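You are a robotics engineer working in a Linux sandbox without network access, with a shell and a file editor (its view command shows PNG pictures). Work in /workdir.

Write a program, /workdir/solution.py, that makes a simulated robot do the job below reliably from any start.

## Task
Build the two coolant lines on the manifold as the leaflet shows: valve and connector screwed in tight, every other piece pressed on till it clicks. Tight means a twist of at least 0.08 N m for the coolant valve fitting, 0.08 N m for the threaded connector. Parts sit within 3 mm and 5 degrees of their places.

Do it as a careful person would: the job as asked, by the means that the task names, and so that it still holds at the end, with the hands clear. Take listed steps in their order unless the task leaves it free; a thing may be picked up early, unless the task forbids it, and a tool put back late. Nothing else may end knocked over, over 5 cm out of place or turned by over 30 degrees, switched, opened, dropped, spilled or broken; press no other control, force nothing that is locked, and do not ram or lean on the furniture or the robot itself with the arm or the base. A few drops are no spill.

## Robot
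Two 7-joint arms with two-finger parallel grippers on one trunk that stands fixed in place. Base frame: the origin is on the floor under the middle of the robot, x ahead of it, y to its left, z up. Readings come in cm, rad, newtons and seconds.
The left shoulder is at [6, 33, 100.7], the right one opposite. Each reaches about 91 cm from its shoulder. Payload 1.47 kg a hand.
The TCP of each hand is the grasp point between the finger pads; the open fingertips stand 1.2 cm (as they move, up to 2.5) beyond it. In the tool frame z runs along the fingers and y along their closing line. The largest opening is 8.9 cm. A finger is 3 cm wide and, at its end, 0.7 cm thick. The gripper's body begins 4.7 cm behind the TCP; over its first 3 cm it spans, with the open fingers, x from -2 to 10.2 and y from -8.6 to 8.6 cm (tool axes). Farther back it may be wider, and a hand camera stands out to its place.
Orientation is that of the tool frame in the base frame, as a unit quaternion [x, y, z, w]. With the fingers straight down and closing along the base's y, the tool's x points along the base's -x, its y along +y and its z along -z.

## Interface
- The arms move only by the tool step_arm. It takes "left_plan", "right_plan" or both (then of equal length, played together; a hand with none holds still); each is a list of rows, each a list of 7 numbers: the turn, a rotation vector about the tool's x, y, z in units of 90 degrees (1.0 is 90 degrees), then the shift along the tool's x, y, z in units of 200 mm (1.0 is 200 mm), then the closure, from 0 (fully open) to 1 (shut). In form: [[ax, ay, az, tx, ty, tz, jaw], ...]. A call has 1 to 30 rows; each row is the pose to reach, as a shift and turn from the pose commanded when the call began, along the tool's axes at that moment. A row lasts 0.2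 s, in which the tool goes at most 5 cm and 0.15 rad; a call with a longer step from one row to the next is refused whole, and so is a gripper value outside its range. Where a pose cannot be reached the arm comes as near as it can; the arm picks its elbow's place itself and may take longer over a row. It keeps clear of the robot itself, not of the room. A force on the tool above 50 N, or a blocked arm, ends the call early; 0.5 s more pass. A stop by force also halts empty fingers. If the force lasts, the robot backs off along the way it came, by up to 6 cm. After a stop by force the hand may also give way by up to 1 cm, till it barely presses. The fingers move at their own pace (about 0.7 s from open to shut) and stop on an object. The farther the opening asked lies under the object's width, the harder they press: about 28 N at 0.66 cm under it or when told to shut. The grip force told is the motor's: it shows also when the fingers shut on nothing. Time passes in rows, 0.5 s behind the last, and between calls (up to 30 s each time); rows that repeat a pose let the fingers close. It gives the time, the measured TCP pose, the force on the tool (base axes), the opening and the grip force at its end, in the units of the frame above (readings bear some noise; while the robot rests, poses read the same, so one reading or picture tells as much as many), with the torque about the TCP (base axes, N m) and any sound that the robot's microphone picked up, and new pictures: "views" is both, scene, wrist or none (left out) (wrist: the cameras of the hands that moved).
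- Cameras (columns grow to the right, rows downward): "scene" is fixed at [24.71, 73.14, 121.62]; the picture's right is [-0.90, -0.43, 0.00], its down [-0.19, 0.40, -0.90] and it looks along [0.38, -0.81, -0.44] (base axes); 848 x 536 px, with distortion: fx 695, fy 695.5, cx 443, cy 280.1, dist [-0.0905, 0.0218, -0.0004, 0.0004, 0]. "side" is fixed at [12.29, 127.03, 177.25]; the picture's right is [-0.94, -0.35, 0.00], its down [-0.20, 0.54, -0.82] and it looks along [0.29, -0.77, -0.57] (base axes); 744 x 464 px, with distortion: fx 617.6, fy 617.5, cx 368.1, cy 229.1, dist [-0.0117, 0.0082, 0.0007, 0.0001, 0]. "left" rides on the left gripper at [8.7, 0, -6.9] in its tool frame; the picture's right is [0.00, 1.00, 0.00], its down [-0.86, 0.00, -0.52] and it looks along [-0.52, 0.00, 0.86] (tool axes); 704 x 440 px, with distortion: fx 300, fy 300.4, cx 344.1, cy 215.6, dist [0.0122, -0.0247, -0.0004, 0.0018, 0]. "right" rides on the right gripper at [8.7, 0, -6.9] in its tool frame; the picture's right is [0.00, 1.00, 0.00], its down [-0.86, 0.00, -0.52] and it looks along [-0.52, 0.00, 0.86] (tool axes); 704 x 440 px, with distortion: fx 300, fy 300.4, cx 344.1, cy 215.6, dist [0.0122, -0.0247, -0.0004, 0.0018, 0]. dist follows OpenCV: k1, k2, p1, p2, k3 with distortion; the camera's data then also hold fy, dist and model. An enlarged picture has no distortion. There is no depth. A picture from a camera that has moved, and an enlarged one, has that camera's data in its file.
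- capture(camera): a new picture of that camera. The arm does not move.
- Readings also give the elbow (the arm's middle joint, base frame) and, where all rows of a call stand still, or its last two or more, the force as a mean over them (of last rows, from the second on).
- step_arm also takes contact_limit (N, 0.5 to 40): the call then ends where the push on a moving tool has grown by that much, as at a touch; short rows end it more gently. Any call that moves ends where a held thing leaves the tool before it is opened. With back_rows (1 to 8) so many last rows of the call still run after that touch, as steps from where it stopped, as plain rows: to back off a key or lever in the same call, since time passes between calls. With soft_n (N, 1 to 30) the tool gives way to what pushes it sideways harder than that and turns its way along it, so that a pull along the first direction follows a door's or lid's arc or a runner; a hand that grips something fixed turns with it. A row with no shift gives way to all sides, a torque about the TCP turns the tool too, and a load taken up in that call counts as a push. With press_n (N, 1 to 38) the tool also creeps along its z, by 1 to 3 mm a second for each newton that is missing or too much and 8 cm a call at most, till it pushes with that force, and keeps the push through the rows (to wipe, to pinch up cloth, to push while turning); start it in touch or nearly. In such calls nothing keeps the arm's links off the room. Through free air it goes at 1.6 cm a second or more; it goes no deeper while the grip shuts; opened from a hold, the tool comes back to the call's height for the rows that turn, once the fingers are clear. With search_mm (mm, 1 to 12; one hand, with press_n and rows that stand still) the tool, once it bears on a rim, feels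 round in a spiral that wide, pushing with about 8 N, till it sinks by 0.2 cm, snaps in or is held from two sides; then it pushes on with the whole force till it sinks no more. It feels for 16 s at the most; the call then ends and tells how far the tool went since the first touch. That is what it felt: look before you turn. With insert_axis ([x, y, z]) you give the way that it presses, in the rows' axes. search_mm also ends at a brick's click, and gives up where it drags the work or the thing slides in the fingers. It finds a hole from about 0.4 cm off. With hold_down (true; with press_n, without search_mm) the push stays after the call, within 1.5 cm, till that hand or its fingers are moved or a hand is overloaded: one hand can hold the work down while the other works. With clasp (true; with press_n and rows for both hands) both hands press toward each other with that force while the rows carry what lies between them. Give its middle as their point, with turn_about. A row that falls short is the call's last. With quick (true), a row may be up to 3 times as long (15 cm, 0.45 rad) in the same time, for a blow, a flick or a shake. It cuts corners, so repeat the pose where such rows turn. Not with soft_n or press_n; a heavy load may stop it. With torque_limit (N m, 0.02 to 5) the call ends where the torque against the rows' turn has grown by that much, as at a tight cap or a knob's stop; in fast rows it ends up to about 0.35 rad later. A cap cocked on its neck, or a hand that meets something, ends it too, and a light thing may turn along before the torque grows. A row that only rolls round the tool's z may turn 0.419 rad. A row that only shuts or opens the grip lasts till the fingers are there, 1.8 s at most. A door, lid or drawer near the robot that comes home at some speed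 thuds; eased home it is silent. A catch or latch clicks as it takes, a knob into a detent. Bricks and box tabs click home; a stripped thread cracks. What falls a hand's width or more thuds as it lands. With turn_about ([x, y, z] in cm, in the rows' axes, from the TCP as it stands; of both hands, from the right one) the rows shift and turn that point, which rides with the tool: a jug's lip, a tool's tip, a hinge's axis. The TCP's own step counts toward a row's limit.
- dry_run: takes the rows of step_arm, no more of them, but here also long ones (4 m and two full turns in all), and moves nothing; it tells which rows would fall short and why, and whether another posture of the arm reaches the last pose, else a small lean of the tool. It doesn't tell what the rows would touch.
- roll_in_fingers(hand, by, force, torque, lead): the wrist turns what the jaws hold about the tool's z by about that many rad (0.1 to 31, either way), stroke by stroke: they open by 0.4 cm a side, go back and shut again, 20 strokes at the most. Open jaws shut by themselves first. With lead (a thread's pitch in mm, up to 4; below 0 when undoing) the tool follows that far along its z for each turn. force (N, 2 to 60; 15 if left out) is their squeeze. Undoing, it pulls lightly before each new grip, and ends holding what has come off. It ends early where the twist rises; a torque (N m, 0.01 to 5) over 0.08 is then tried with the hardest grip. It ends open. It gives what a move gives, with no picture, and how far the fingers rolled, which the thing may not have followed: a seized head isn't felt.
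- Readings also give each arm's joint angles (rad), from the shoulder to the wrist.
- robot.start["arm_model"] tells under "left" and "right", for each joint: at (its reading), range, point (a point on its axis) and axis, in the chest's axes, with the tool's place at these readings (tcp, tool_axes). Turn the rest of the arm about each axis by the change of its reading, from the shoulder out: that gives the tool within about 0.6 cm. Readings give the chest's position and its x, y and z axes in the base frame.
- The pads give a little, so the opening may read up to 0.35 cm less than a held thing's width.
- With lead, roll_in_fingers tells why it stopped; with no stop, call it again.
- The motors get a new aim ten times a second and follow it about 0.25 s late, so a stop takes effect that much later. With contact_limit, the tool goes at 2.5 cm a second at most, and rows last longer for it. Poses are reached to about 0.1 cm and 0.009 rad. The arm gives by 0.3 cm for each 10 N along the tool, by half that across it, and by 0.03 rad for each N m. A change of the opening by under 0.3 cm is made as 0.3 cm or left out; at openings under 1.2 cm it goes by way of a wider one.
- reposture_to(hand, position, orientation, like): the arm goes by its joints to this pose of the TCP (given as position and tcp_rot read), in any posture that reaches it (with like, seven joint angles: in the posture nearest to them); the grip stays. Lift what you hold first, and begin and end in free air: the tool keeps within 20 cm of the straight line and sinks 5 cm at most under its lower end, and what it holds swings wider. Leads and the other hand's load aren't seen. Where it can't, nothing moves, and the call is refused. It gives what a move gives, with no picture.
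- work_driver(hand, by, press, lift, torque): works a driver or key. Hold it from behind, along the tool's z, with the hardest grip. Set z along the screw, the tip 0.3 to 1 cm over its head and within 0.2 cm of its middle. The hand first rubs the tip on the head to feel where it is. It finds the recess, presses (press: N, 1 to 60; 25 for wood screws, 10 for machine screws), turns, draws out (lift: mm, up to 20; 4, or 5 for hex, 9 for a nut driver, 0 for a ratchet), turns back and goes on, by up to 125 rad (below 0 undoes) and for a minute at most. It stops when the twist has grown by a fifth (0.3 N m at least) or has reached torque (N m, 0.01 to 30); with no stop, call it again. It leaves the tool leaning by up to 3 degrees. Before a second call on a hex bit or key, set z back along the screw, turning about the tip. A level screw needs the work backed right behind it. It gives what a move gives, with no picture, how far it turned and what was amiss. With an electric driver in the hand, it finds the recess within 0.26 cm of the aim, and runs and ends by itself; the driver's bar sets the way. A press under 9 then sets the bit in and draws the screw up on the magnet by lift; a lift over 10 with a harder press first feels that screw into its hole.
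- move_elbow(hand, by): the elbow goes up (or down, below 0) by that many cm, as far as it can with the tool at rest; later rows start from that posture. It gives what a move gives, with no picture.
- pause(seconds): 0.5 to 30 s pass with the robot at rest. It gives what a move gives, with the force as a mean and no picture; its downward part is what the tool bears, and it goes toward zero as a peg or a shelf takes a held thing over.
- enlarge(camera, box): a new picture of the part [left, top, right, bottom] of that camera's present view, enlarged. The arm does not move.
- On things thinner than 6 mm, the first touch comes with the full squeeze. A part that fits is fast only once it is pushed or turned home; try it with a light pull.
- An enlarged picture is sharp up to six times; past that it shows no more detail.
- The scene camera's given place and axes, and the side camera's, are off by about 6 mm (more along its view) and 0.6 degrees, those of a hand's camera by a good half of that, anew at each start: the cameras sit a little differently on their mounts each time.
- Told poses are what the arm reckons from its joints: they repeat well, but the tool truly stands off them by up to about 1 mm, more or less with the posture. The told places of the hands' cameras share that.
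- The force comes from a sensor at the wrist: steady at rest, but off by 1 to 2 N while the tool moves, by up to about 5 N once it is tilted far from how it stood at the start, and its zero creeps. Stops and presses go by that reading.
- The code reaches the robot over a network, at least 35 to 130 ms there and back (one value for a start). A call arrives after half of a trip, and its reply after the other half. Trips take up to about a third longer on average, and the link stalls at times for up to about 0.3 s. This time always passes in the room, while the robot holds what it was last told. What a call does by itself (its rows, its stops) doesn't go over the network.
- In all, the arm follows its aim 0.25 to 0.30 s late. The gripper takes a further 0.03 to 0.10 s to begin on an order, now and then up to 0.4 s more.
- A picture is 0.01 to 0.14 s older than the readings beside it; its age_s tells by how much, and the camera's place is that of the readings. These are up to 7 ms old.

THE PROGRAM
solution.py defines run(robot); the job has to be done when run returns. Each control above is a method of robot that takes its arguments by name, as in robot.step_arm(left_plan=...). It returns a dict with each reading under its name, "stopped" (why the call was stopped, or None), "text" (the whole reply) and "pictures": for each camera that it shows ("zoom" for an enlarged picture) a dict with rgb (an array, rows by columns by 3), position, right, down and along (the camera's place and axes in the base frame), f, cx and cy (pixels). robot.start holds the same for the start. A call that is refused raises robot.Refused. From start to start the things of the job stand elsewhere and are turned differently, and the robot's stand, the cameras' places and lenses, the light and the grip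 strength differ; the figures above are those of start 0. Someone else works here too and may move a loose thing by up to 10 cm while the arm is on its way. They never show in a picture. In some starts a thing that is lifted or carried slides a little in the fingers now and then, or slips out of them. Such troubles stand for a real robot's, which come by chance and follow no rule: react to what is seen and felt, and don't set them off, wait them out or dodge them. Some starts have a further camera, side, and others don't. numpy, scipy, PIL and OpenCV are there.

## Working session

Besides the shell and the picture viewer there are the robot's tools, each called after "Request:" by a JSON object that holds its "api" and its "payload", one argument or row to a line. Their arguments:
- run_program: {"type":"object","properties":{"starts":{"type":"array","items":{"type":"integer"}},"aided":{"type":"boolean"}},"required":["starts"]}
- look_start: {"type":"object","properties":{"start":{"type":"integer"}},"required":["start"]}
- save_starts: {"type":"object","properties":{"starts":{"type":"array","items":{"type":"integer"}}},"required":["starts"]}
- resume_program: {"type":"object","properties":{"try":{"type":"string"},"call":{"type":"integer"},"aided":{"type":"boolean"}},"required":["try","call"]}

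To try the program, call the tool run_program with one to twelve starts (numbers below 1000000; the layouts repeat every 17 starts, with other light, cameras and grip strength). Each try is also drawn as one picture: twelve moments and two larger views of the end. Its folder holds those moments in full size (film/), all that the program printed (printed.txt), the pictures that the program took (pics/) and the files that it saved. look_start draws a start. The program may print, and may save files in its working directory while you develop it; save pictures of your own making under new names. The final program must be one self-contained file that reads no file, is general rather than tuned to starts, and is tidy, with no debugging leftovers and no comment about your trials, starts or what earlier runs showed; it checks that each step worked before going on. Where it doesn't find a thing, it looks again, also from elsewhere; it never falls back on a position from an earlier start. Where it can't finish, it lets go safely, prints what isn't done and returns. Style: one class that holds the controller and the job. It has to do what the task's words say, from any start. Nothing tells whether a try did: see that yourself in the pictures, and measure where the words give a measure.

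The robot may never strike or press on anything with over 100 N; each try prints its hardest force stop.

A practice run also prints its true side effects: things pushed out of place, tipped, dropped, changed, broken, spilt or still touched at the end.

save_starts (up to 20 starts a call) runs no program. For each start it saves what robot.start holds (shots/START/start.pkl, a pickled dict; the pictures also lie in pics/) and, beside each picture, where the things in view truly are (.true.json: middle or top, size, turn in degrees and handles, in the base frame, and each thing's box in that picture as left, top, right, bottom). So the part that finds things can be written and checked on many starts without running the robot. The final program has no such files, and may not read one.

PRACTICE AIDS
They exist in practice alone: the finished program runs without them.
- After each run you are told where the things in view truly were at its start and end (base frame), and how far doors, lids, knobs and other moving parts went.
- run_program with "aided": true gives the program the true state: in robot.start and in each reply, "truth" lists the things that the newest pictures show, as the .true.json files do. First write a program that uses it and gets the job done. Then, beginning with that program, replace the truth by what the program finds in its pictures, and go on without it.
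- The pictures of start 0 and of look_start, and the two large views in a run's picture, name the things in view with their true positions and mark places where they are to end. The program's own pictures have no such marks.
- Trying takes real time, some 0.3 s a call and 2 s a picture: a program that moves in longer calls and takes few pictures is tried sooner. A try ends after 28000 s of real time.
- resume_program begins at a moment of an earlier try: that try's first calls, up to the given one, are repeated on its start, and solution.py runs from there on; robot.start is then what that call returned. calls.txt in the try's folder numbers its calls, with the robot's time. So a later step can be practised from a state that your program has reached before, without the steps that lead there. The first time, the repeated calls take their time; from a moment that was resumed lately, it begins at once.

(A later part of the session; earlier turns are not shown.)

```bash
cd /workdir && cat src/a_core.py
```

```text
"""Builds the two coolant lines on the manifold.

Lengths are in cm and poses are 4 x 4 matrices. Once the manifold is found, things are placed in the bench frame:
its origin is on the bench top under the manifold's middle, x points to the inlet (the back), y to the valve's port.
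A part's frame has its origin in the middle of its foot, z toward its top and x along its wide side.
"""
from functools import lru_cache
from itertools import product
from types import SimpleNamespace

import cv2
import numpy as np
from scipy.optimize import least_squares
from scipy.spatial import ConvexHull
from scipy.spatial.transform import Rotation

X, Y, Z = np.eye(3)
HANDS = ("left", "right")


class Record(SimpleNamespace):
    """Named values that belong together; a record equals only itself."""
    __eq__, __ne__, __hash__ = object.__eq__, object.__ne__, object.__hash__


# ---------------------------------------------------------------- geometry

def unit(v):
    v = np.asarray(v, float)
    return v / np.maximum(np.linalg.norm(v, axis=-1, keepdims=True), 1e-9)


def length(v):
    return np.linalg.norm(v, axis=-1)


def rot_y(angle):
    c, s, o = np.cos(angle), np.sin(angle), np.zeros_like(angle, float)
    return np.stack([c, o, s, o, o + 1, o, -s, o, c], -1).reshape(np.shape(angle) + (3, 3))


def rot_z(angle):
    c, s, o = np.cos(angle), np.sin(angle), np.zeros_like(angle, float)
    return np.stack([c, -s, o, s, c, o, o, o, o + 1], -1).reshape(np.shape(angle) + (3, 3))


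def rot(vector):
    return Rotation.from_rotvec(vector).as_matrix()


def rot_vector(matrix):
    return Rotation.from_matrix(matrix).as_rotvec()


def pose(turn=np.eye(3), place=(0, 0, 0)):
    turn, place = np.asarray(turn, float), np.asarray(place, float)
    out = np.zeros(np.broadcast_shapes(turn.shape[:-2], place.shape[:-1]) + (4, 4))
    out[..., :3, :3], out[..., :3, 3], out[..., 3, 3] = turn, place, 1
    return out


def shifted(frame, shift):
    return pose(frame[..., :3, :3], frame[..., :3, 3] + shift)


def turned(frame, turn, pivot):
    return pose(turn @ frame[:3, :3], pivot + turn @ (frame[:3, 3] - pivot))


def inverse(frame):
    return np.linalg.inv(frame)


def carry(frame, points):
    """Points given in a frame (or in each of a stack of frames), in the frame's parent."""
    points = np.asarray(points, float)
    origin = frame[..., :3, 3] if points.ndim == 1 else frame[..., None, :3, 3]
    return points @ np.swapaxes(frame[..., :3, :3], -1, -2) + origin


def angle_between(a, b):
    return np.arccos(np.clip((unit(a) * unit(b)).sum(-1), -1, 1))


def box_points(low, high, step):
    """Points on the faces of a box."""
    ticks = [np.linspace(a, b, int(np.ceil((b - a) / step)) + 1) for a, b in zip(low, high)]
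    grid = np.stack(np.meshgrid(*ticks), -1).reshape(-1, 3)
    return grid[(np.isclose(grid, low) | np.isclose(grid, high)).any(1)]


# ---------------------------------------------------------------- the arms and hands

WIDEST = 8.9
PAD_HALF, PAD_LENGTH, PAD_THICK = 1.5, 4.0, 0.7
CAMERA = pose(np.array([[0, 1, 0], [-0.856, 0, -0.517], [-0.517, 0, 0.856]]).T, (8.7, 0, -6.9))
TOOL_DOWN = np.diag([1.0, -1.0, -1.0])
ARM_RADIUS = 6.5
HAND_BALLS = np.array([(0, 0, -10), (5, 0, -8), (0, 0, -2)])
PLATFORM_FRONT, PLATFORM_TOP = 22.0, 75.0


def fingertip(opening):
    """How far the fingertips stand beyond the TCP."""
    return float(np.interp(opening, [0, 3.2, 4.4, 5.5, 7.2, 8.9], [2.45, 2.45, 2.33, 2.15, 1.77, 1.2]))


@lru_cache(maxsize=None)
def hand_points(opening):
    """Points on the fingers and on the rest of the hand, in the tool frame."""
    side, tip = opening / 2, fingertip(opening)
    finger = np.vstack([box_points((-PAD_HALF, side, tip - PAD_LENGTH), (PAD_HALF, side + PAD_THICK, tip), 0.5),
                        box_points((-0.9, side + 0.9, tip - PAD_LENGTH), (0.9, side + 1.25, tip - 0.9), 0.6)])
    joints = [(side + 0.3, -4.7), (side + 0.3, tip - 4.5), (side + 1.5, tip - 4.4), (side + 4.8, tip - 6.8),
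              (side + 4.4, tip - 9)]
    link = np.array([(x, y, z) for a, b in zip(joints, joints[1:]) for y, z in np.linspace(a, b, 4)
                     for x in (-1.2, 0, 1.2)])
    body = np.vstack([link, link * [1, -1, 1], box_points((-2.4, -5.2, -8), (2.4, 5.2, -4.7), 1.7),
                      box_points((-3.7, -5.2, -15), (3.7, 5.2, -9), 2.1), box_points((-5.8, -2, -12), (-3, 2, -8.2), 2),
                      box_points((7.2, -1.6, -10.1), (11, 1.6, -6.3), 1.9), np.linspace((4, 0, -12), (7, 0, -9.5), 3)])
    return np.vstack([finger, finger * [1, -1, 1]]), body


def arm_geometry(start, hand):
    """The arm's links, found by turning the told joints back to zero."""
    model, chest = start["arm_model"][hand], pose(np.array(start["chest axes"]).T, start["chest position"])
    frame, points, axes = chest, [], []
    for reading, point, axis in zip(model["at"], np.array(model["point"]), unit(model["axis"])):
        points.append(carry(frame, point))
        axes.append(frame[:3, :3] @ axis)
        frame = frame @ turned(pose(), rot(-reading * axis), point)
    tool = frame @ pose(np.array(model["tool_axes"]).T, model["tcp"])
    upper, fore = (points[3] - points[0]) * [1, 0, 1], (points[5] - points[3]) * [1, 0, 1]
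    return Record(shoulder=points[0], upper=upper, fore=fore, last=(tool[:3, 3] - points[5]) * [1, 0, 1],
                  sign=np.sign([axis[2 - i % 2] for i, axis in enumerate(axes)]), tool=np.round(tool[:3, :3]),
                  straight=np.arctan2(upper[0], upper[2]) - np.arctan2(fore[0], fore[2]),
                  limits=np.array(model["range"]).T)


def forward(arm, joints):
    """The tool's pose and the centres of balls that cover the arm (the elbow first), for each set of joints."""
    q = np.moveaxis(np.asarray(joints, float) * arm.sign, -1, 0)
    upper = rot_z(q[0]) @ rot_y(q[1]) @ rot_z(q[2])
    fore = upper @ rot_y(q[3])
    last = fore @ rot_z(q[4]) @ rot_y(q[5])
    elbow = arm.shoulder + upper @ arm.upper
    wrist = elbow + fore @ arm.fore
    balls = [elbow] + [elbow + fore @ (arm.fore * [1, 1, share]) for share in (0.2, 0.45, 0.7, 0.85, 1)]
    balls += [wrist + last @ (arm.last * [1, 1, share]) for share in (0, 0.25)]
    return pose(last @ rot_z(q[6]) @ arm.tool, wrist + last @ arm.last), np.stack(balls, -2)


def postures(arm, tool):
    """Joint sets that put the tool at a pose, in closed form for a range of angles of the last joint."""
    q7 = np.linspace(-2.9, 2.9, 117)
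    last = tool[:3, :3] @ arm.tool.T @ rot_z(-q7)
    span = tool[:3, 3] - last @ arm.last - arm.shoulder
    a, b = length(arm.upper), length(arm.fore)
    cosine = (length(span) ** 2 - a * a - b * b) / (2 * a * b)
    q4 = arm.straight + np.arccos(np.clip(cosine, -1, 1))
    folded = arm.upper + rot_y(q4) @ arm.fore
    slant, span = np.arctan2(folded[:, 0], folded[:, 2]), unit(span)
    along = (last[:, :, 1] * span).sum(1)
    across = unit(last[:, :, 1] - along[:, None] * span)
    swivel = -along / np.tan(q4 - slant) / np.sqrt(np.maximum(1 - along ** 2, 1e-9))
    ok = (abs(cosine) < 0.96) & (abs(swivel) < 1)
    q7, last, q4, slant, span, across, swivel = (v[ok] for v in (q7, last, q4, slant, span, across, swivel[:, None]))
    found = []
    for side, flip in product((1, -1), (1, -1)):
        normal = swivel * across + side * np.sqrt(1 - swivel ** 2) * np.cross(span, across)
        upper = np.stack([normal, np.cross(span, normal), span], -1) @ rot_y(-slant)
        wrist = np.swapaxes(upper @ rot_y(q4), 1, 2) @ last
        found.append(np.stack([np.arctan2(flip * upper[:, 1, 2], flip * upper[:, 0, 2]),
                               flip * np.arccos(np.clip(upper[:, 2, 2], -1, 1)),
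                               np.arctan2(flip * upper[:, 2, 1], -flip * upper[:, 2, 0]), q4,
                               np.arctan2(-wrist[:, 0, 1], wrist[:, 1, 1]),
                               np.arctan2(-wrist[:, 2, 0], wrist[:, 2, 2]), q7], -1))
    joints = np.concatenate(found) * arm.sign
    return joints[((joints > arm.limits[0] + 0.14) & (joints < arm.limits[1] - 0.14)).all(1)]


def strain(arm, joints):
    """How awkward postures are: twisted, near a joint's end or stretched out."""
    room = np.minimum(joints - arm.limits[0], arm.limits[1] - joints)
    bend = joints[..., 3] * arm.sign[3] - arm.straight
    return (5 * (np.maximum(0, 0.6 - room) ** 2).sum(-1) + 8 * np.maximum(0, 0.75 - bend) ** 2
            + joints ** 2 @ [0, 0, 0.5, 0, 0.3, 0, 0.04])


def steer(arm, joints, tools):
    """Joint sets near the given ones that come as near to the tool poses as they can."""
    joints = np.array(joints, float)
    for _ in range(8):
        now = forward(arm, joints[:, None] + np.vstack([np.zeros(7), 1e-4 * np.eye(7)]))[0]
        turn = tools[:, None, :3, :3] @ np.swapaxes(now[..., :3, :3], -1, -2)
        miss = np.concatenate([(tools[:, None, :3, 3] - now[..., :3, 3]) / 15,
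                               rot_vector(turn.reshape(-1, 3, 3)).reshape(-1, 8, 3)], -1)
        slope = (miss[:, :1] - miss[:, 1:]) / 1e-4
        step = (slope @ np.linalg.solve(np.swapaxes(slope, 1, 2) @ slope + 0.01 * np.eye(6), miss[:, 0, :, None]))[..., 0]
        joints += step * np.minimum(1, 0.25 / (abs(step).max(1, keepdims=True) + 1e-9))
        joints = np.clip(joints, arm.limits[0] + 0.1, arm.limits[1] - 0.1)
        joints[:, 3] = arm.sign[3] * np.maximum(joints[:, 3] * arm.sign[3], arm.straight + 0.25)
    return joints
```

```bash
cd /workdir && sed -n 1,420p src/g_class.py
```

```text
# ---------------------------------------------------------------- the job

NO_LOAD = np.zeros((0, 3))
TIGHT_NM = 0.1
GRIP_BEARS, HARDEST_PUSH = 19, 34
ATTEMPTS = 6


class Setback(Exception):
    """A step did not work out; the scene is looked at anew."""


class CoolantLines:
    def __init__(self, robot):
        self.robot = robot
        self.state = dict(robot.start)
        self.lens = {hand: robot.start["pictures"][hand] for hand in HANDS}
        self.arms = {hand: arm_geometry(robot.start, hand) for hand in HANDS}
        self.white = {hand: white_of(self.lens[hand]["rgb"]) for hand in HANDS}
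        self.mount = {hand: np.zeros(7) for hand in HANDS}
        self.bench = {hand: pose() for hand in HANDS}
        self.opening = {hand: WIDEST for hand in HANDS}
        self.aim = {hand: self.told(hand) for hand in HANDS}
        self.resting = dict.fromkeys(HANDS)
        self.hands, self.active, self.ends, self.lane = [], None, None, None
        self.steps, self.loose, self.held = leaflet_steps(), [], None
        self.ground = unmapped_bench()
        self.terrain = make_terrain(self.ground)
        self.clicks, self.setbacks, self.random = 0, 0, np.random.default_rng(0)

    # ------------------------------------------------------------ readings and plain moves

    def call(self, control, **arguments):
        try:
            reply = getattr(self.robot, control)(**arguments)
        except self.robot.Refused as refusal:
            raise Setback(f"{control} was refused: {refusal}") from refusal
        self.state.update(reply)
        self.clicks += any(word in line for line in reply["text"].splitlines() if "heard" in line for word in ("snap", "click"))
        return reply

    def told(self, hand):
        return pose(Rotation.from_quat(self.state[hand + "_tcp_rot"]).as_matrix(), self.state[hand + "_position"])

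    def tool(self, hand):
        return inverse(self.bench[hand]) @ self.told(hand)

    def joints(self, hand):
        return np.array(self.state[hand + "_joint angles"])

    def width(self, hand):
        return self.state[hand + "_gripper_width"]

    def shoulder(self, hand):
        return carry(inverse(self.bench[hand]), self.arms[hand].shoulder)

    def rows(self, hand, steps, **options):
        """Plays steps (a turn in rad and a shift in cm, in the tool's axes) with the present opening."""
        jaw = float(np.clip(1 - self.opening[hand] / WIDEST, 0, 1))
        plan = [[*map(float, np.asarray(step) / ([np.pi / 2] * 3 + [20] * 3)), jaw] for step in steps]
        reply = self.call("step_arm", **{hand + "_plan": plan}, **options)
        self.aim[hand] = self.aim[hand] @ pose(rot(steps[-1][:3]), steps[-1][3:])
        if reply["stopped"] or "press_n" in options or length((self.aim[hand] - self.told(hand))[:3, 3]) > 4:
            self.aim[hand] = self.told(hand)
        return reply

    def grip(self, hand, opening):
        self.opening[hand] = opening
        self.rows(hand, np.zeros((2, 6)))

    def glide(self, hand, goal, stride=1.5, swing=0.12, **options):
        """Moves the tool straight to a pose, and tells whether something stopped it."""
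        way = inverse(self.aim[hand]) @ self.bench[hand] @ goal
        turn, shift = rot_vector(way[:3, :3]), way[:3, 3]
        count = int(np.clip(np.ceil(max(length(shift) / stride, length(turn) / swing)), 1, 29))
        shares = [*np.arange(1, count + 1) / count, 1]
        return self.rows(hand, np.outer(shares, [*turn, *shift]), **options)["stopped"]

    def move_freely(self, hand, goal, stride=1.5):
        """Moves the tool straight to a pose where nothing should be in its way."""
        if self.glide(hand, goal, stride, contact_limit=8) or length(self.tool(hand)[:3, 3] - goal[:3, 3]) > 0.6:
            raise Setback("the hand was held up on its way")

    def twist(self, hand, angle, **options):
        """Turns the tool about the upright through its TCP, and tells whether something stopped it."""
        aim = inverse(self.bench[hand]) @ self.aim[hand]
        return self.glide(hand, turned(aim, rot_z(angle), aim[:3, 3]), **options)

    def feel_in(self, hand, force, reach):
        """Presses down, feeling round for the hole under what the hand holds."""
        self.rows(hand, np.zeros((3, 6)), press_n=force, search_mm=reach, insert_axis=(-self.tool(hand)[2, :3]).tolist())

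    def push(self, hand, force):
        """Pushes straight down from a light touch till there is a click or this force; tells whether there was.

        The arm gives under the load, also sideways, so its aim is led on by what it has given.
        """
        start, clicks, idle = self.tool(hand), self.clicks, self.state[hand + "_ft_force"][2]
        aim, borne = inverse(self.bench[hand]) @ self.aim[hand], 0.0
        while self.clicks == clicks and borne < force and start[2, 3] - min(aim[2, 3] + 2.5, self.tool(hand)[2, 3]) < 1.0:
            aim = shifted(aim, (start - self.tool(hand))[:3, 3] * [1, 1, 0] - np.clip((force - borne) / 20, 0.12, 0.4) * Z)
            if self.glide(hand, aim, 0.1):
                break
            borne = self.state[hand + "_ft_force"][2] - idle
        self.glide(hand, self.tool(hand), 0.4)
        return self.clicks > clicks or borne >= force

    def view(self, hand, picture):
        return make_view(picture, self.white[hand], self.mount[hand], self.width(hand), self.bench[hand])

    def look(self, hand, box):
        return self.view(hand, self.call("enlarge", camera=hand, box=[int(v) for v in box])["pictures"]["zoom"])

    def look_at(self, hand, target, radius):
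        """An enlarged view of what lies around a target."""
        lens = self.lens[hand]
        size = np.array(lens["rgb"].shape[1::-1])
        seen = carry(inverse(self.tool(hand) @ CAMERA), target)
        half = np.minimum(lens["f"] * radius / max(seen[2], 1) * np.array([1.3, 1]), size / 2)
        middle = np.clip([lens["cx"], lens["cy"]] + lens["f"] * seen[:2] / max(seen[2], 1), half, size - half)
        return self.look(hand, (*(middle - half), *(middle + half)))

    # ------------------------------------------------------------ postures and routes

    def arm_places(self, hand, joints):
        """The tool's pose and the centres of balls that cover the arm, in the bench frame."""
        tools, balls = forward(self.arms[hand], joints)
        to_bench = inverse(self.bench[hand])
        return to_bench @ tools, carry(to_bench, balls)

    def set_lane(self, trust):
        """The arms stay within the bench's ends, where walls may stand, or at least no farther out than they are."""
        own = np.concatenate([[self.shoulder(hand)[1], *self.arm_places(hand, self.joints(hand))[1][:, 1]] for hand in HANDS])
        right, left = trust * self.ends + [9.5, -9.5]
        self.lane = min(right, own.min() - 1.5), max(left, own.max() + 1.5)
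        self.resting = dict.fromkeys(HANDS)
        self.resting = {hand: self.rest_posture(hand) for hand in HANDS}

    def arm_room(self, hand, joints, terrain=None):
        """The room to spare between an arm and the bench, its ends and the robot's trunk.

        With a terrain to plan on, the other arm is taken to be at rest; else things count as they are now.
        """
        tools, balls = self.arm_places(hand, joints)
        own = carry(self.bench[hand], balls)
        mine = np.concatenate([balls, carry(tools, HAND_BALLS)], -2)
        gaps_to = [mine[..., 1] - self.lane[0], self.lane[1] - mine[..., 1],
                   np.maximum(own[..., 0] - PLATFORM_FRONT, own[..., 2] - PLATFORM_TOP - 2) - ARM_RADIUS,
                   length(own[..., 5:, :2] - self.arms[hand].shoulder[:2]) - 17]
        other = HANDS[hand == "left"]
        other_joints = self.resting[other] if terrain else self.joints(other)
        if other_joints is not None:
            their_tool, theirs = self.arm_places(other, other_joints)
            theirs = np.vstack([theirs, carry(their_tool, HAND_BALLS)])
            gaps_to.append(length(mine[..., None, :] - theirs).min(-1) - 2 * ARM_RADIUS - 3)
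        return np.minimum(headroom((terrain or self.terrain).arm, balls) - ARM_RADIUS, np.concatenate(gaps_to, -1).min(-1))

    def posture(self, hand, tool, near=None, terrain=None):
        """The easiest clear posture for a tool pose and its cost, or None."""
        joints = postures(self.arms[hand], self.bench[hand] @ tool)
        cost = strain(self.arms[hand], joints)
        if near is not None:
            cost = cost + 0.15 * length(joints - near)
        order = np.argsort(cost)[:60]
        order = order[self.arm_room(hand, joints[order], terrain) > 0] if len(order) else order
        return Record(joints=joints[order[0]], cost=cost[order[0]]) if len(order) else None

    def load(self, hand):
        holds = self.held and self.held.hand == hand
        return carry(self.held.pose, self.held.part.shape.points[::9]) if holds else NO_LOAD

    def hand_room(self, hand, tools):
        """How far the hand and its load pass over everything."""
        fingers, body = hand_points(round(self.width(hand), 1))
        return headroom(self.terrain.passing, carry(tools, np.vstack([fingers[::5], body, self.load(hand)])))

    def passable(self, hand, joints, room):
        return self.arm_room(hand, joints).min() > room[0] and self.hand_room(hand, self.arm_places(hand, joints)[0]).min() > room[1]

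    def route(self, hand, begin, end):
        """Postures from one to another that keep clear of everything, as low and straight as may be."""
        ends = np.array([begin, end])
        tools = self.arm_places(hand, ends)[0]
        first, last = tools[:, :3, 3]
        room = min(-1, self.arm_room(hand, ends).min() - 0.5), min(1.5, self.hand_room(hand, tools).min() - 0.3)
        for rise, detour in product((0, 3, 6, 10, 15, 21), (None, -9)):
            corners = np.array([first, first, (first + last) / 2, last, last])
            if rise:
                corners[1:4, 2] = max(first[2], last[2]) + rise
            if detour:
                corners[2, 0] = detour
            share = np.array([0, 0, 0.5, 1, 1])
            effort = np.cumsum([0, *(length(np.diff(corners, axis=0)) / 2.5 + np.diff(share) * abs(end - begin).max() / 0.12)])
            at = np.linspace(0, effort[-1], int(effort[-1]) + 3)
            joints = begin + np.interp(at, effort, share)[:, None] * (end - begin)
            places = carry(self.bench[hand], np.stack([np.interp(at, effort, column) for column in corners.T], -1))
            joints = steer(self.arms[hand], joints, pose(forward(self.arms[hand], joints)[0][:, :3, :3], places))
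            joints[[0, -1]] = ends
            if abs(np.diff(joints, axis=0)).max() < 0.5 and self.passable(hand, joints[1:], room):
                return self.shortened(hand, joints, room)
        return None

    def shortened(self, hand, joints, room):
        """The few postures of a route between which the arm may go straight by its joints."""
        places = forward(self.arms[hand], joints)[0][:, :3, 3]
        stops, here = [], 0
        while here < len(joints) - 1:
            for there in range(len(joints) - 1, here, -1):
                between = np.linspace(joints[here], joints[there], there - here + 2)[1:]
                way = forward(self.arms[hand], between)[0][:, :3, 3]
                stray = length(way[:, None] - places[here:there + 1]).min(1).max()
                sunk = min(places[here, 2], places[there, 2]) - way[:, 2].min()
                if stray < (2.5 if self.held else 8) and sunk < 3.5 and self.passable(hand, between, room):
                    break
            stops.append(joints[there])
            here = there
        return stops

    def travel(self, hand, joints):
        """Takes the arm to a posture through free air, if need be by way of one above the bench's front."""
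        stops = self.route(hand, self.joints(hand), joints)
        for pitch, beside in product((0.5, 0.0, 1.0), (0.5, 0.0)) if stops is None else ():
            via = self.posture(hand, pose(rot_y(-pitch) @ TOOL_DOWN, (-9, beside * self.shoulder(hand)[1], 27)))
            legs = [self.route(hand, self.joints(hand), via.joints), self.route(hand, via.joints, joints)] if via else [None]
            if None not in legs:
                stops = legs[0] + legs[1]
                break
        if stops is None:
            raise Setback("no clear way for the arm")
        for stop in stops:
            tool = forward(self.arms[hand], stop)[0]
            reply = self.call("reposture_to", hand=hand, position=tool[:3, 3].tolist(), like=stop.tolist(),
                              orientation=Rotation.from_matrix(tool[:3, :3]).as_quat().tolist())
            self.aim[hand] = tool
            if reply["stopped"] or length(reply[hand + "_position"] - tool[:3, 3]) > 1:
                self.aim[hand] = self.told(hand)
                raise Setback(f"the arm did not get through: {reply['stopped']}")

    def above(self, hand, tool, least):
        """A tool pose raised till hand and load pass over everything."""
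        return shifted(tool, max(least, 1.8 - self.hand_room(hand, tool)) * Z)

    def hover(self, hand, tool, near, least):
        found = self.posture(hand, self.above(hand, tool, least), near)
        if found is None:
            raise Setback("the arm cannot get above the place")
        self.travel(hand, found.joints)

    def rise(self, hand, least):
        self.move_freely(hand, self.above(hand, self.tool(hand), least))

    def rest_posture(self, hand):
        """A posture out of the other arm's way: before the own shoulder, with the hand's camera turned outward."""
        shoulder, plans = self.arms[hand].shoulder, []
        side = np.sign(shoulder[1])
        for ahead, outward, spin in product((25, 29, 34), (8, 4, 0, -5, -10), (1.5, 0.8, 0)):
            place = shoulder[0] + ahead, shoulder[1] + side * outward, self.bench[hand][2, 3] + 31
            found = self.posture(hand, inverse(self.bench[hand]) @ pose(rot_z(side * spin) @ TOOL_DOWN, place), terrain=self.terrain)
            if found:
                plans.append((0.5 * found.cost + 0.1 * (ahead - outward) - 0.5 * spin, found.joints))
        return min(plans, key=lambda plan: plan[0])[1] if plans else self.joints(hand)

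    def rest(self, hand):
        if abs(self.joints(hand) - self.resting[hand]).max() > 0.1:
            self.travel(hand, self.resting[hand])

    def use(self, hand):
        if self.active != hand:
            self.rest(HANDS[hand == "left"])
            self.active = hand

    # ------------------------------------------------------------ looking

    def vantages(self, hand, target, distance):
        """Postures from which the hand's camera sees a target clear of the fingers."""
        self.use(hand)
        self.grip(hand, WIDEST)
        outward = target - self.shoulder(hand)
        found = []
        for heading, pitch, spin in product((np.arctan2(outward[1], outward[0]), 0.0, 0.7, -0.7),
                                            np.radians([0, 20, 40, 60, 80]), np.radians(np.arange(0, 360, 45))):
            turn = rot_z(heading) @ rot_y(-pitch) @ TOOL_DOWN @ rot_z(spin)
            sight = turn @ CAMERA[:3, :3] @ unit([0, -0.25, 1])
            tool = pose(turn, target - distance * sight - turn @ CAMERA[:3, 3])
            spot = self.posture(hand, tool, self.joints(hand)) if sight[2] < -0.45 and self.hand_room(hand, tool) > 1.5 else None
            if spot:
                hidden = headroom(self.terrain.fingers[2], target - np.arange(3, distance, 0.3)[:, None] * sight) < 0
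                found.append(Record(joints=spot.joints, cost=spot.cost + 2 * hidden, sight=sight, turn=turn))
        return found

    def go_to_vantage(self, hand, spots, dislike):
        """Takes the camera to the best of these vantages that the arm can get to."""
        for spot in sorted(spots, key=lambda spot: spot.cost + dislike(spot))[:8]:
            if self.route(hand, self.joints(hand), spot.joints) is not None:
                self.travel(hand, spot.joints)
                return spot
        raise Setback("no place to look from")

    def close_views(self, hand, target, radius, steepness, toward=None):
        """Two near views of a target from different sides, looking down about this steeply and about this way."""
        def dislike(spot):
            return 4 * abs(spot.sight[2] + steepness) + (0 if toward is None else 4 * (1 - unit(spot.sight[:2]) @ toward[:2]))

        spots = []
        for distance in (14, 18, 23, 28):
            spots += self.vantages(hand, target, distance) if len(spots) < 40 else []
        first = self.go_to_vantage(hand, spots, dislike)
        views = [self.look_at(hand, target, radius)]
        self.go_to_vantage(hand, spots, lambda spot: dislike(spot) + 0.2 * length(spot.joints - first.joints)
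                           + 5 * max(0, 1.0 - angle_between(spot.sight, first.sight)))
        return views + [self.look_at(hand, target, radius)]

    def nearest_hand(self, point):
        return min(self.hands, key=lambda hand: length(point - self.shoulder(hand)) - 4 * (hand == self.active))

    def find_bench(self):
        """Finds the manifold in the hands' first views, else in views with the hands turned."""
        views = [self.view(hand, self.lens[hand]) for hand in HANDS]
        for swing in (0.5, -1.0, 0.5, None):
            bench, score = find_manifold(views)
            if score > 0.4:
                break
            if swing is None:
                raise Setback("the manifold is not to be seen")
            for hand in HANDS:
                self.glide(hand, turned(self.tool(hand), rot_z(swing), self.tool(hand)[:3, 3]), contact_limit=8)
                views.append(self.view(hand, self.call("capture", camera=hand)["pictures"][hand]))
        self.bench, self.ends = {hand: bench for hand in HANDS}, bench_ends(views, bench)
        self.set_lane(0.88)

    def calibrate_hand(self, hand):
        """Measures the bench frame, as this arm reckons it, and its camera's mount from views of the manifold."""
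        target = BLOCK_TOP / 2 * Z
        spots = self.vantages(hand, target, 17) + self.vantages(hand, target, 25)
        seen, views = [], []

        def sameness(spot):
            return -2.5 * min((0.5 * length(rot_vector(spot.turn @ old.turn.T)) + 2 * angle_between(spot.sight, old.sight)
                               for old in seen), default=-2 * spot.sight[2])

        while len(views) < 13:
            seen.append(self.go_to_vantage(hand, spots, sameness))
            views.append(self.look_at(hand, target, 9))
            if len(views) in (7, 10, 13):
                bench, mount, marks = calibrate(views, find_manifold(views, pose())[0])
                if marks >= 16:
                    self.bench[hand], self.mount[hand] = self.bench[hand] @ bench, mount
                    self.hands.append(hand)
                    return
        print(f"The {hand} camera could not be calibrated.")

    def built(self):
        return [step.part for step in self.steps if step.part]

    def terrain_with(self, parts):
        return make_terrain(with_parts(self.ground, parts))

    def remap(self):
        self.terrain = self.terrain_with(self.loose + self.built())

    def survey(self, distance=30.0):
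        """Looks over the whole bench: finds the loose parts and maps all else."""
        stations = [((-3, beside, 0), (0, 0, -1)) for beside in (-29, 0, 29)]
        stations += [((7, beside, 0), (0, 0, -1)) for beside in (-16, 16)]
        stations += [((3, beside, 0), (0.6, 0.01 * beside, -1)) for beside in (-35, -11, 11, 33)]
        first = self.nearest_hand(self.tool(self.active)[:3, 3]) == "left"
        views, (height, width) = [], self.lens["left"]["rgb"].shape[:2]
        for target, sight in sorted(stations, key=lambda station: station[0][1], reverse=first):
            hand = self.nearest_hand(target)
            try:
                self.go_to_vantage(hand, self.vantages(hand, np.array(target, float), distance),
                                   lambda spot: 5 * angle_between(spot.sight, sight) + 1.5 * (1 + spot.turn[1, 1]))
            except Setback:
                continue
            views += [self.look(hand, (left * width, 0, (left + 0.57) * width, 0.68 * height)) for left in (0, 0.43)]
        if len(views) < 6:
            raise Setback("the bench cannot be looked over")
        front, back = free_depth(views)
        wanted = [step.shape for step in self.steps if not step.part]
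        self.loose = find_parts(views, (BACK > front - 2) & (BACK < back + 1) & (BESIDE < 48), wanted, self.built())
        self.ground = map_ground(views, front, back, self.loose + self.built())
        self.remap()

    def inspect(self, part, views):
        """Fits a loose part and its neighbours to near views."""
        everything = self.loose + self.built()
        for near in sorted(self.loose, key=lambda other: length(other.frame[:3, 3] - part.frame[:3, 3])):
            if length(carry(near.frame, near.shape.middle) - carry(part.frame, part.shape.middle)) < 7:
                trial = Record(shape=near.shape, frame=near.frame)
                if refine(trial, views, [other for other in everything if other is not near]) > 0.42:
                    near.frame = trial.frame
                elif near is part:
                    raise Setback(f"the {part.shape.name} is not where it was")
        self.remap()

    # ------------------------------------------------------------ planning

    def best_pinch(self, part, others, hands, for_fitting, sequel):
        """The best way for one of the hands to take a part that also allows what is to follow, or None.

        The sequel gives the worth of what follows, or None, from a hand, the part's pose in it and the width.
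        """
        terrain = self.terrain_with(others)
        options = pinches(part, terrain, for_fitting)
        for option in options:
            option.merit += 0.15 * min(self.setbacks, 3) * self.random.normal()
        plans, settled, worth = [], set(), {}
        for option in sorted(options, key=lambda option: -option.merit):
            held, attitude = inverse(option.tool) @ part.frame, np.round(option.tool[:3, :3], 2).tobytes()
            for hand in hands if attitude not in settled else ():
                key = hand, *np.round(8 * held[:3, 2]), *np.round(4 * held[:3, 3])
                if key not in worth:
                    worth[key] = sequel(hand, held, option.width)
                if worth[key] is not None:
                    settled.add(attitude)
                    found = self.posture(hand, option.tool, terrain=terrain)
                    if found and self.posture(hand, shifted(option.tool, 6 * Z), terrain=terrain):
                        plans.append(Record(**vars(option), hand=hand, joints=found.joints, held=held, fitting=for_fitting,
                                            value=option.merit + worth[key] - 0.4 * found.cost + 0.2 * (hand == self.active)))
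            if len(plans) > 24:
```

```bash
cd /workdir && sed -n 421,802p src/g_class.py
```

```text
                break
        return max(plans, key=lambda plan: plan.value, default=None)

    def best_tool(self, hand, tools, terrain, near=None):
        """Of tool poses with their merit, the best one that the arm reaches, or None."""
        plans = []
        outward = unit((tools[0][0][:3, 3] - self.shoulder(hand)) * [1, 1, 0]) if tools else None
        for tool, merit in sorted(tools, key=lambda entry: -entry[1] - entry[0][:3, 2] @ outward):
            found = self.posture(hand, tool, near, terrain) if len(plans) < 5 else None
            if found and self.posture(hand, shifted(tool, 5 * Z), terrain=terrain):
                plans.append(Record(tool=tool, joints=found.joints, value=merit - 0.4 * found.cost))
        return max(plans, key=lambda plan: plan.value, default=None)

    def fitting_pinch(self, part, step, hands):
        """The best way to take a part from where it lies straight to its place, with the earlier steps done."""
        others = [other for other in self.loose if other is not part]
        others += [earlier.part or earlier for earlier in self.steps[:self.steps.index(step)]]
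        terrain = self.terrain_with(others)

        def sequel(hand, held, width):
            plan = self.best_tool(hand, upright_tools(step, held, width, terrain), terrain)
            return plan and plan.value

        return self.best_pinch(part, others, hands, True, sequel)

    def step_of(self, part):
        """The last step that may still need this part."""
        return [step for step in self.steps if step.shape is part.shape and not step.part][-1]

    def handy_places(self, part):
        """Some free spots and headings at which a part would lie ready for its step."""
        others = [other for other in self.loose if other is not part]
        heights, step, places = with_parts(self.ground, others + self.built()), self.step_of(part), []
        kept, self.loose = self.loose, others
        for spot in free_spots(heights, part.shape)[:8]:
            for heading in np.radians([0, 180, 90, 270, 45, 135, 225, 315]) if len(places) < 4 else ():
                trial = Record(shape=part.shape, frame=laid_down(part.shape, spot, heading, pose(rot(np.pi / 2 * X))))
                if headroom(spread(heights, 0.8), carry(trial.frame, part.shape.skin)) > -0.1 and len(places) < 4:
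                    plan = self.fitting_pinch(trial, step, self.hands)
                    if plan and plan.merit > (1.0 if part.shape is FLAT_NOZZLE else 2.0):
                        places.append((spot, heading))
        self.loose = kept
        return places

    def laying_tools(self, shape, places, held, width, terrain):
        """Tool poses that lay a held part down at these places, each with its merit."""
        tools = []
        for rank, (spot, heading) in enumerate(places):
            tool = laid_down(shape, spot, heading, held) @ inverse(held)
            drop = max(0, TIP_GAP - headroom(terrain.fingers[2], carry(tool, finger_sweep(round(width, 1)))))
            if drop < 0.5 and headroom(terrain.hand, carry(tool, hand_points(round(width + 1, 1))[1])) > 0.6:
                tools.append((shifted(tool, drop * Z), -0.1 * rank - 2 * drop))
        return tools

    def moving_pinch(self, part, places, hands):
        """The best way to take a part to one of these places."""
        others = [other for other in self.loose if other is not part] + self.built()
        terrain = self.terrain_with(others)

        def sequel(hand, held, width):
            plan = self.best_tool(hand, self.laying_tools(part.shape, places, held, width, terrain), terrain)
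            return plan and plan.value

        return self.best_pinch(part, others, hands, False, sequel)

    def ease(self, part, others):
        """The merit of the best way to pick a part up at all among these others."""
        plan = self.best_pinch(part, others, self.hands, False, lambda *_: 0.0)
        return plan.merit if plan else -np.inf

    # ------------------------------------------------------------ handling

    def take(self, part, planner):
        """Looks closely at a loose part and picks it up as the planner (given the hands to choose from) says."""
        plan = planner(self.hands)
        if plan is None:
            return False
        hand, middle = plan.hand, carry(part.frame, part.shape.middle)
        views = self.close_views(hand, middle, 7.0, 0.87)
        self.inspect(part, views)
        plan = planner([hand])
        if plan is None:
            return False
        self.hover(hand, plan.tool, plan.joints, 5.5)
        views.append(self.look_at(hand, middle, 7.0))
        if coverage(part.shape, part.frame, views[-1]) < 0.7:
            raise Setback(f"the {part.shape.name} has been moved")
        self.grip(hand, plan.opening)
        self.move_freely(hand, shifted(plan.tool, -2.2 * plan.down))
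        shallow = plan.depth < 0.3
        if shallow:
            self.move_freely(hand, shifted(plan.tool, -0.5 * plan.down), 0.5)
        touched = self.glide(hand, shifted(plan.tool, 0.35 * shallow * plan.down), 0.06 if shallow else 0.25, contact_limit=3)
        miss = (self.tool(hand) - plan.tool)[:3, 3]
        if touched:
            self.glide(hand, shifted(self.tool(hand), -0.02 * plan.down))
        if -miss @ plan.down > max(0.2, plan.depth - 0.3):
            raise Setback(f"the fingers met something beside the {part.shape.name}")
        self.grip(hand, 0.0)
        if not -0.5 - 0.8 * (part.shape is VALVE) < self.width(hand) - plan.width < 0.3 + 0.8 * (part.shape is VALVE):
            raise Setback(f"the fingers did not close on the {part.shape.name}")
        slid = (self.tool(hand) - plan.tool)[:3, 3] @ plan.tool[:3, :3] * [1, 0, 1]
        self.held = Record(hand=hand, part=part, pose=shifted(plan.held, -slid), width=self.width(hand))
        if part.shape is VALVE and plan.fitting:
            self.held.pose[1, 3] = np.sign(self.held.pose[1, 1]) * (self.held.width / 2 - 1.08)
        self.loose.remove(part)
        self.remap()
        self.move_freely(hand, shifted(self.tool(hand), -1.5 * plan.down), 0.5)
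        self.rise(hand, 3.5)
        self.check_hold()
        return True

    def check_hold(self):
        """Makes sure that the part is still in the fingers, and sees how it sits there."""
        hand, shape = self.held.hand, self.held.part.shape
        if abs(self.width(hand) - self.held.width) > 0.5:
            raise Setback(f"the {shape.name} slipped out of the fingers")
        tool = self.tool(hand)
        frame = tool @ self.held.pose
        view = self.look_at(hand, carry(frame, shape.middle), shape.radius + 1.2)
        firm = np.array([0.7, 0.7 if shape is VALVE else 3.0, 0.7, 2.5, 2.5, 2.5])[:, None] * np.kron(np.eye(2), tool[:3, :3].T)
        alike = [other for other in self.loose + self.built() if other.shape.colour == shape.colour]
        for spreads in ((0.6, 0.4, 0.3, 0.2), (0.15, 0.1, 0.07, 0.07, 0.05)):
            frame = fit(shape, frame, evidence(shape, frame, [view], alike, 2 * spreads[0]), spreads, firm)
        if coverage(shape, frame, view) < 0.35:
            raise Setback(f"the {shape.name} is not seen in the fingers")
        ends = np.outer([0, shape.height], Z)
        if length(carry(frame, ends) - carry(tool @ self.held.pose, ends)).max() > 0.25:
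            self.held.pose = inverse(tool) @ frame

    def release(self):
        """Opens the fingers, and tells where the part is left."""
        hand, part = self.held.hand, self.held.part
        part.frame, self.held = self.tool(hand) @ self.held.pose, None
        self.grip(hand, min(WIDEST, self.width(hand) + 0.15 + 2 * PLAY))
        return part

    def lay_down(self, places):
        hand = self.held.hand
        tools = self.laying_tools(self.held.part.shape, places, self.held.pose, self.held.width, self.terrain)
        plan = self.best_tool(hand, tools, self.terrain, self.joints(hand))
        if plan is None:
            raise Setback(f"no place to lay the {self.held.part.shape.name} down")
        self.hover(hand, plan.tool, plan.joints, 4.0)
        self.move_freely(hand, shifted(plan.tool, 1.2 * Z))
        self.glide(hand, shifted(plan.tool, -0.1 * Z), 0.15, contact_limit=2.5)
        self.loose.append(self.release())
        self.remap()
        self.rise(hand, 4.0)

    def relocate(self, part, depth=2):
        """Moves a part to where it lies ready for its step, after any neighbour that is in the fingers' way."""
        places = self.handy_places(part)
        if not places:
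            raise Setback(f"no free place for the {part.shape.name}")
        if self.take(part, lambda hands: self.moving_pinch(part, places, hands)):
            self.lay_down(places)
            return
        others = [other for other in self.loose if other is not part]
        near = [other for other in others if length(other.frame[:3, 3] - part.frame[:3, 3]) < 10]
        if not near or not depth:
            raise Setback(f"the fingers cannot get at the {part.shape.name}")
        self.relocate(max(near, key=lambda gone: (self.ease(part, [o for o in others if o is not gone] + self.built()),
                                                  -length(gone.frame[:3, 3] - part.frame[:3, 3]))), depth - 1)

    def make_way(self, step):
        """Moves away the parts that could no longer be picked up once this step's part stands."""
        for part in list(self.loose):
            if length(part.frame[:2, 3] - step.frame[:2, 3]) < 17 and self.step_of(part) is not step:
                after = self.ease(part, self.built() + [step])
                if after < 1.5 and after < self.ease(part, self.built()) - 0.4:
                    self.relocate(part)

    def fetch(self, step):
        for _ in range(4):
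            parts = [part for part in self.loose if part.shape is step.shape]
            if not parts:
                raise Setback(f"the {step.shape.name} is not to be found")
            parts.sort(key=lambda part: length(part.frame[:2, 3]))
            for part in parts:
                if self.take(part, lambda hands: self.fitting_pinch(part, step, hands)):
                    return
            self.relocate(parts[0])
        raise Setback(f"the {step.shape.name} cannot be taken in a way that fits")

    def set_on(self, step):
        """Stands the held part in its port or on its ball; one that goes on a ball is pressed as hard as the grip bears."""
        hand, name = self.held.hand, step.shape.name
        plan = self.best_tool(hand, upright_tools(step, self.held.pose, self.held.width, self.terrain), self.terrain, self.joints(hand))
        if plan is None:
            raise Setback(f"the {name} is not held in a way that fits")
        foot = plan.tool @ self.held.pose
        self.hover(hand, plan.tool, plan.joints, 3.0)
        self.move_freely(hand, shifted(plan.tool, 2.5 * Z))
        self.check_hold()
        options = [tool for tool, _ in upright_tools(step, self.held.pose, self.held.width, self.terrain)]
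        goal = min(options, key=lambda tool: length(rot_vector(tool[:3, :3] @ plan.tool[:3, :3].T)), default=None)
        if goal is None or length(rot_vector(goal[:3, :3] @ plan.tool[:3, :3].T)) > 0.6:
            raise Setback(f"the {name} has slid in the fingers")
        self.move_freely(hand, shifted(goal, 1.8 * Z), 0.5)
        self.move_freely(hand, shifted(goal, 1.3 * Z), 0.25)
        clicks = self.clicks
        self.glide(hand, shifted(goal, -0.25 * Z), 0.1, contact_limit=4)

        def height():
            return (self.tool(hand) @ self.held.pose - foot)[2, 3] - SEATED * bool(step.below)

        first = height()
        if first > 0.22:
            self.feel_in(hand, 8, 4)
        if height() > 0.42 + 0.1 * (first - height() > 0.3):
            raise Setback(f"the {name} did not find its place")
        if step.below and self.clicks == clicks:
            self.push(hand, GRIP_BEARS)
        step.part, step.done = self.release(), self.clicks > clicks
        step.part.frame[:3, 3] = foot[:3, 3]
        self.remap()
        self.rise(hand, 2.0)

    def reach_down(self, place, turns, opening, twist=0.0):
        """Brings a hand above a place, fingertips down, in one of these headings; it may have to twist from there."""
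        plans = []
        for hand, turn in product(self.hands, turns):
            tool = pose(rot_z(turn) @ TOOL_DOWN, place + fingertip(opening) * Z)
            found = [self.posture(hand, turned(tool, rot_z(share * twist), place), terrain=self.terrain) for share in (0, 0.5, 1)]
            if all(found) and abs(found[0].joints - found[2].joints).max() < abs(twist) + 0.8:
                plans.append((sum(f.cost for f in found) / 3 + 0.1 * length(found[0].joints - self.joints(hand))
                              - 0.5 * (hand == self.active), hand, tool, found[0].joints))
        if not plans:
            raise Setback("no arm reaches the place from above")
        _, hand, tool, joints = min(plans, key=lambda plan: plan[0])
        self.use(hand)
        self.hover(hand, tool, joints, 3.0)
        self.grip(hand, opening)
        return hand, tool

    def pinch_ball(self, step, twist=0.0):
        """Takes a fitting that stands in its port by its ball, from above."""
        place = step.part.frame[:3, 3] + (step.shape.height - 1.25) * Z
        hand, tool = self.reach_down(place, np.radians(np.arange(0, 360, 30)), 2.8, twist)
        self.move_freely(hand, shifted(tool, 1.5 * Z))
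        self.move_freely(hand, tool, 0.3)
        self.grip(hand, 0.0)
        if abs(self.width(hand) - 1.45) > 0.25:
            raise Setback(f"the fingers did not close on the {step.shape.name}'s ball")
        return hand, tool

    def turn_in_port(self, step, twist):
        """Lifts a fitting just off its thread, turns it and sets it down again."""
        hand, tool = self.pinch_ball(step, twist)
        self.glide(hand, shifted(tool, 0.27 * Z), 0.1)
        self.twist(hand, twist)
        self.glide(hand, shifted(self.tool(hand), -0.5 * Z), 0.08, contact_limit=4)
        self.let_go_of_ball(hand)
        step.part.frame = step.part.frame @ pose(rot_z(twist))

    def let_go_of_ball(self, hand):
        self.glide(hand, self.tool(hand))
        self.grip(hand, 2.8)
        self.rise(hand, 2.0)

    def screw_in(self, step):
        """Starts a fitting's thread under a light push, and runs it in till a little of it is left."""
        hand, tool = self.pinch_ball(step, -0.8)
        self.glide(hand, shifted(tool, -0.3 * Z), 0.1)
        self.twist(hand, -0.8)
        self.glide(hand, self.tool(hand))
        self.call("roll_in_fingers", hand=hand, by=THREAD_TURNS * 2 * np.pi - 1.7, force=15, torque=0.06, lead=THREAD_PITCH_MM)
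        self.aim[hand], step.part.frame[2, 3] = self.told(hand), step.frame[2, 3]
        self.let_go_of_ball(hand)

    def tighten(self, step):
        """Turns a fitting on slowly till it resists, then a little more, and tells whether it has borne the twist."""
        hand, _ = self.pinch_ball(step, -1.7)
        idle = self.state[hand + "_ft_torque"][2]
        for _ in range(2):
            if self.twist(hand, -0.8, swing=0.028, torque_limit=TIGHT_NM):
                break
        self.twist(hand, -0.08, swing=0.02)
        self.rows(hand, np.zeros((3, 6)))
        tight = self.state[hand + "_ft_torque"][2] - idle > TIGHT_NM
        self.let_go_of_ball(hand)
        return tight

    def press_on(self, step):
        """Presses a part that sits on its ball down with the fingertips, till it clicks."""
        top = step.frame[:3, 3] + step.shape.height * Z
        turns = np.radians([0, 180] if step.shape.wide else np.arange(0, 360, 30))
        hand, tool = self.reach_down(top, turns, 3.3 if step.shape is BRANCH else 0.0)
        self.move_freely(hand, shifted(tool, 0.8 * Z))
        self.glide(hand, shifted(tool, -0.3 * Z), 0.1, contact_limit=3)
        step.done = self.push(hand, HARDEST_PUSH)
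        self.glide(hand, shifted(tool, 1.5 * Z))
        self.rise(hand, 1.0)

    def examine(self, step):
        """Looks at a step's place, notes how its part stands there, and tells how far that is from finished."""
        middle, facing = carry(step.frame, step.shape.middle), step.part.frame[:3, 1] if step.shape is VALVE else None
        views = self.close_views(self.nearest_hand(middle), middle, step.shape.radius + 2.5, 0.55, facing)
        part, others = Record(shape=step.shape, frame=step.part.frame), [part for part in self.built() if part is not step.part]
        score = refine(part, views, others + self.loose, 0.4)
        offset = (part.frame - step.frame)[:3, 3]
        turn = step.frame[:3, :3].T @ part.frame[:3, :3]
        found = Record(score=score, aside=length(offset[:2]), high=offset[2], tilt=angle_between(turn[:, 2], Z),
                       twist=np.arctan2(turn[1, 0], turn[0, 0]))
        if score < 0.3 or found.aside > 0.4 or found.high > 0.75 or found.tilt > 0.25:
            step.part, step.done = None, False
            raise Setback(f"the {step.shape.name} does not stand in its place")
        step.part.frame = step.frame @ pose(rot_z(found.twist), max(found.high, 0) * Z)
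        self.remap()
        return found

    def fasten(self, step):
        """Screws a fitting tight. Its thread takes whole turns, so the valve's handle is first set as it is to end."""
        found = self.examine(step)
        if found.high > 0.25:
            for _ in range(5 if step.shape is VALVE else 0):
                if abs(found.twist) > 0.035:
                    self.turn_in_port(step, np.clip(-found.twist, -2, 2))
                    found = self.examine(step)
            self.screw_in(step)
        step.done = any(self.tighten(step) for _ in range(4))

    def carry_out(self, step):
        if step.part is None:
            self.make_way(step)
            self.fetch(step)
            self.set_on(step)
        if not step.done and step.below:
            self.examine(step)
            self.press_on(step)
        elif not step.done:
            self.fasten(step)
        if self.examine(step).high > 0.25 or not step.done:
            step.done = False
            raise Setback(f"the {step.shape.name} is not home")

    def recover(self):
        """Lays down what is still held, gets the hand clear and looks over the bench anew."""
        hand = self.active
        if self.held and self.width(hand) > 0.5:
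            self.glide(hand, self.above(hand, self.tool(hand), 1.0))
            spots = free_spots(with_parts(self.ground, self.loose + self.built()), self.held.part.shape)
            self.lay_down(list(product(spots[:4], np.radians(np.arange(0, 360, 45)))))
        self.held = None
        if self.opening[hand] == 0:
            self.grip(hand, self.width(hand) + 2 * PLAY)
        self.glide(hand, self.above(hand, self.tool(hand), 1.0), contact_limit=15)
        self.survey(30.0 - 3 * (self.setbacks % 3))

    def prepare(self):
        self.find_bench()
        for hand in sorted(HANDS, key=lambda hand: -length(self.shoulder(hand))):
            if length(self.shoulder(hand)[:2]) < 78:
                self.calibrate_hand(hand)
        self.set_lane(1.0)
        self.survey()

    def build(self):
        for step in self.steps:
            for self.setbacks in range(0 if step.done else ATTEMPTS):
                try:
                    if self.setbacks:
                        self.recover()
                    self.carry_out(step)
                    break
                except Setback as setback:
                    print(f"Setback: {setback}.")
            if not step.done:
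                break
        for hand in HANDS:
            self.rest(hand)

    def run(self):
        self.prepare()
        self.build()
        undone = [step.shape.name for step in self.steps if not step.done]
        print("Not done: " + ", ".join(undone) if undone else "Both coolant lines are built.")


def run(robot):
    CoolantLines(robot).run()
```

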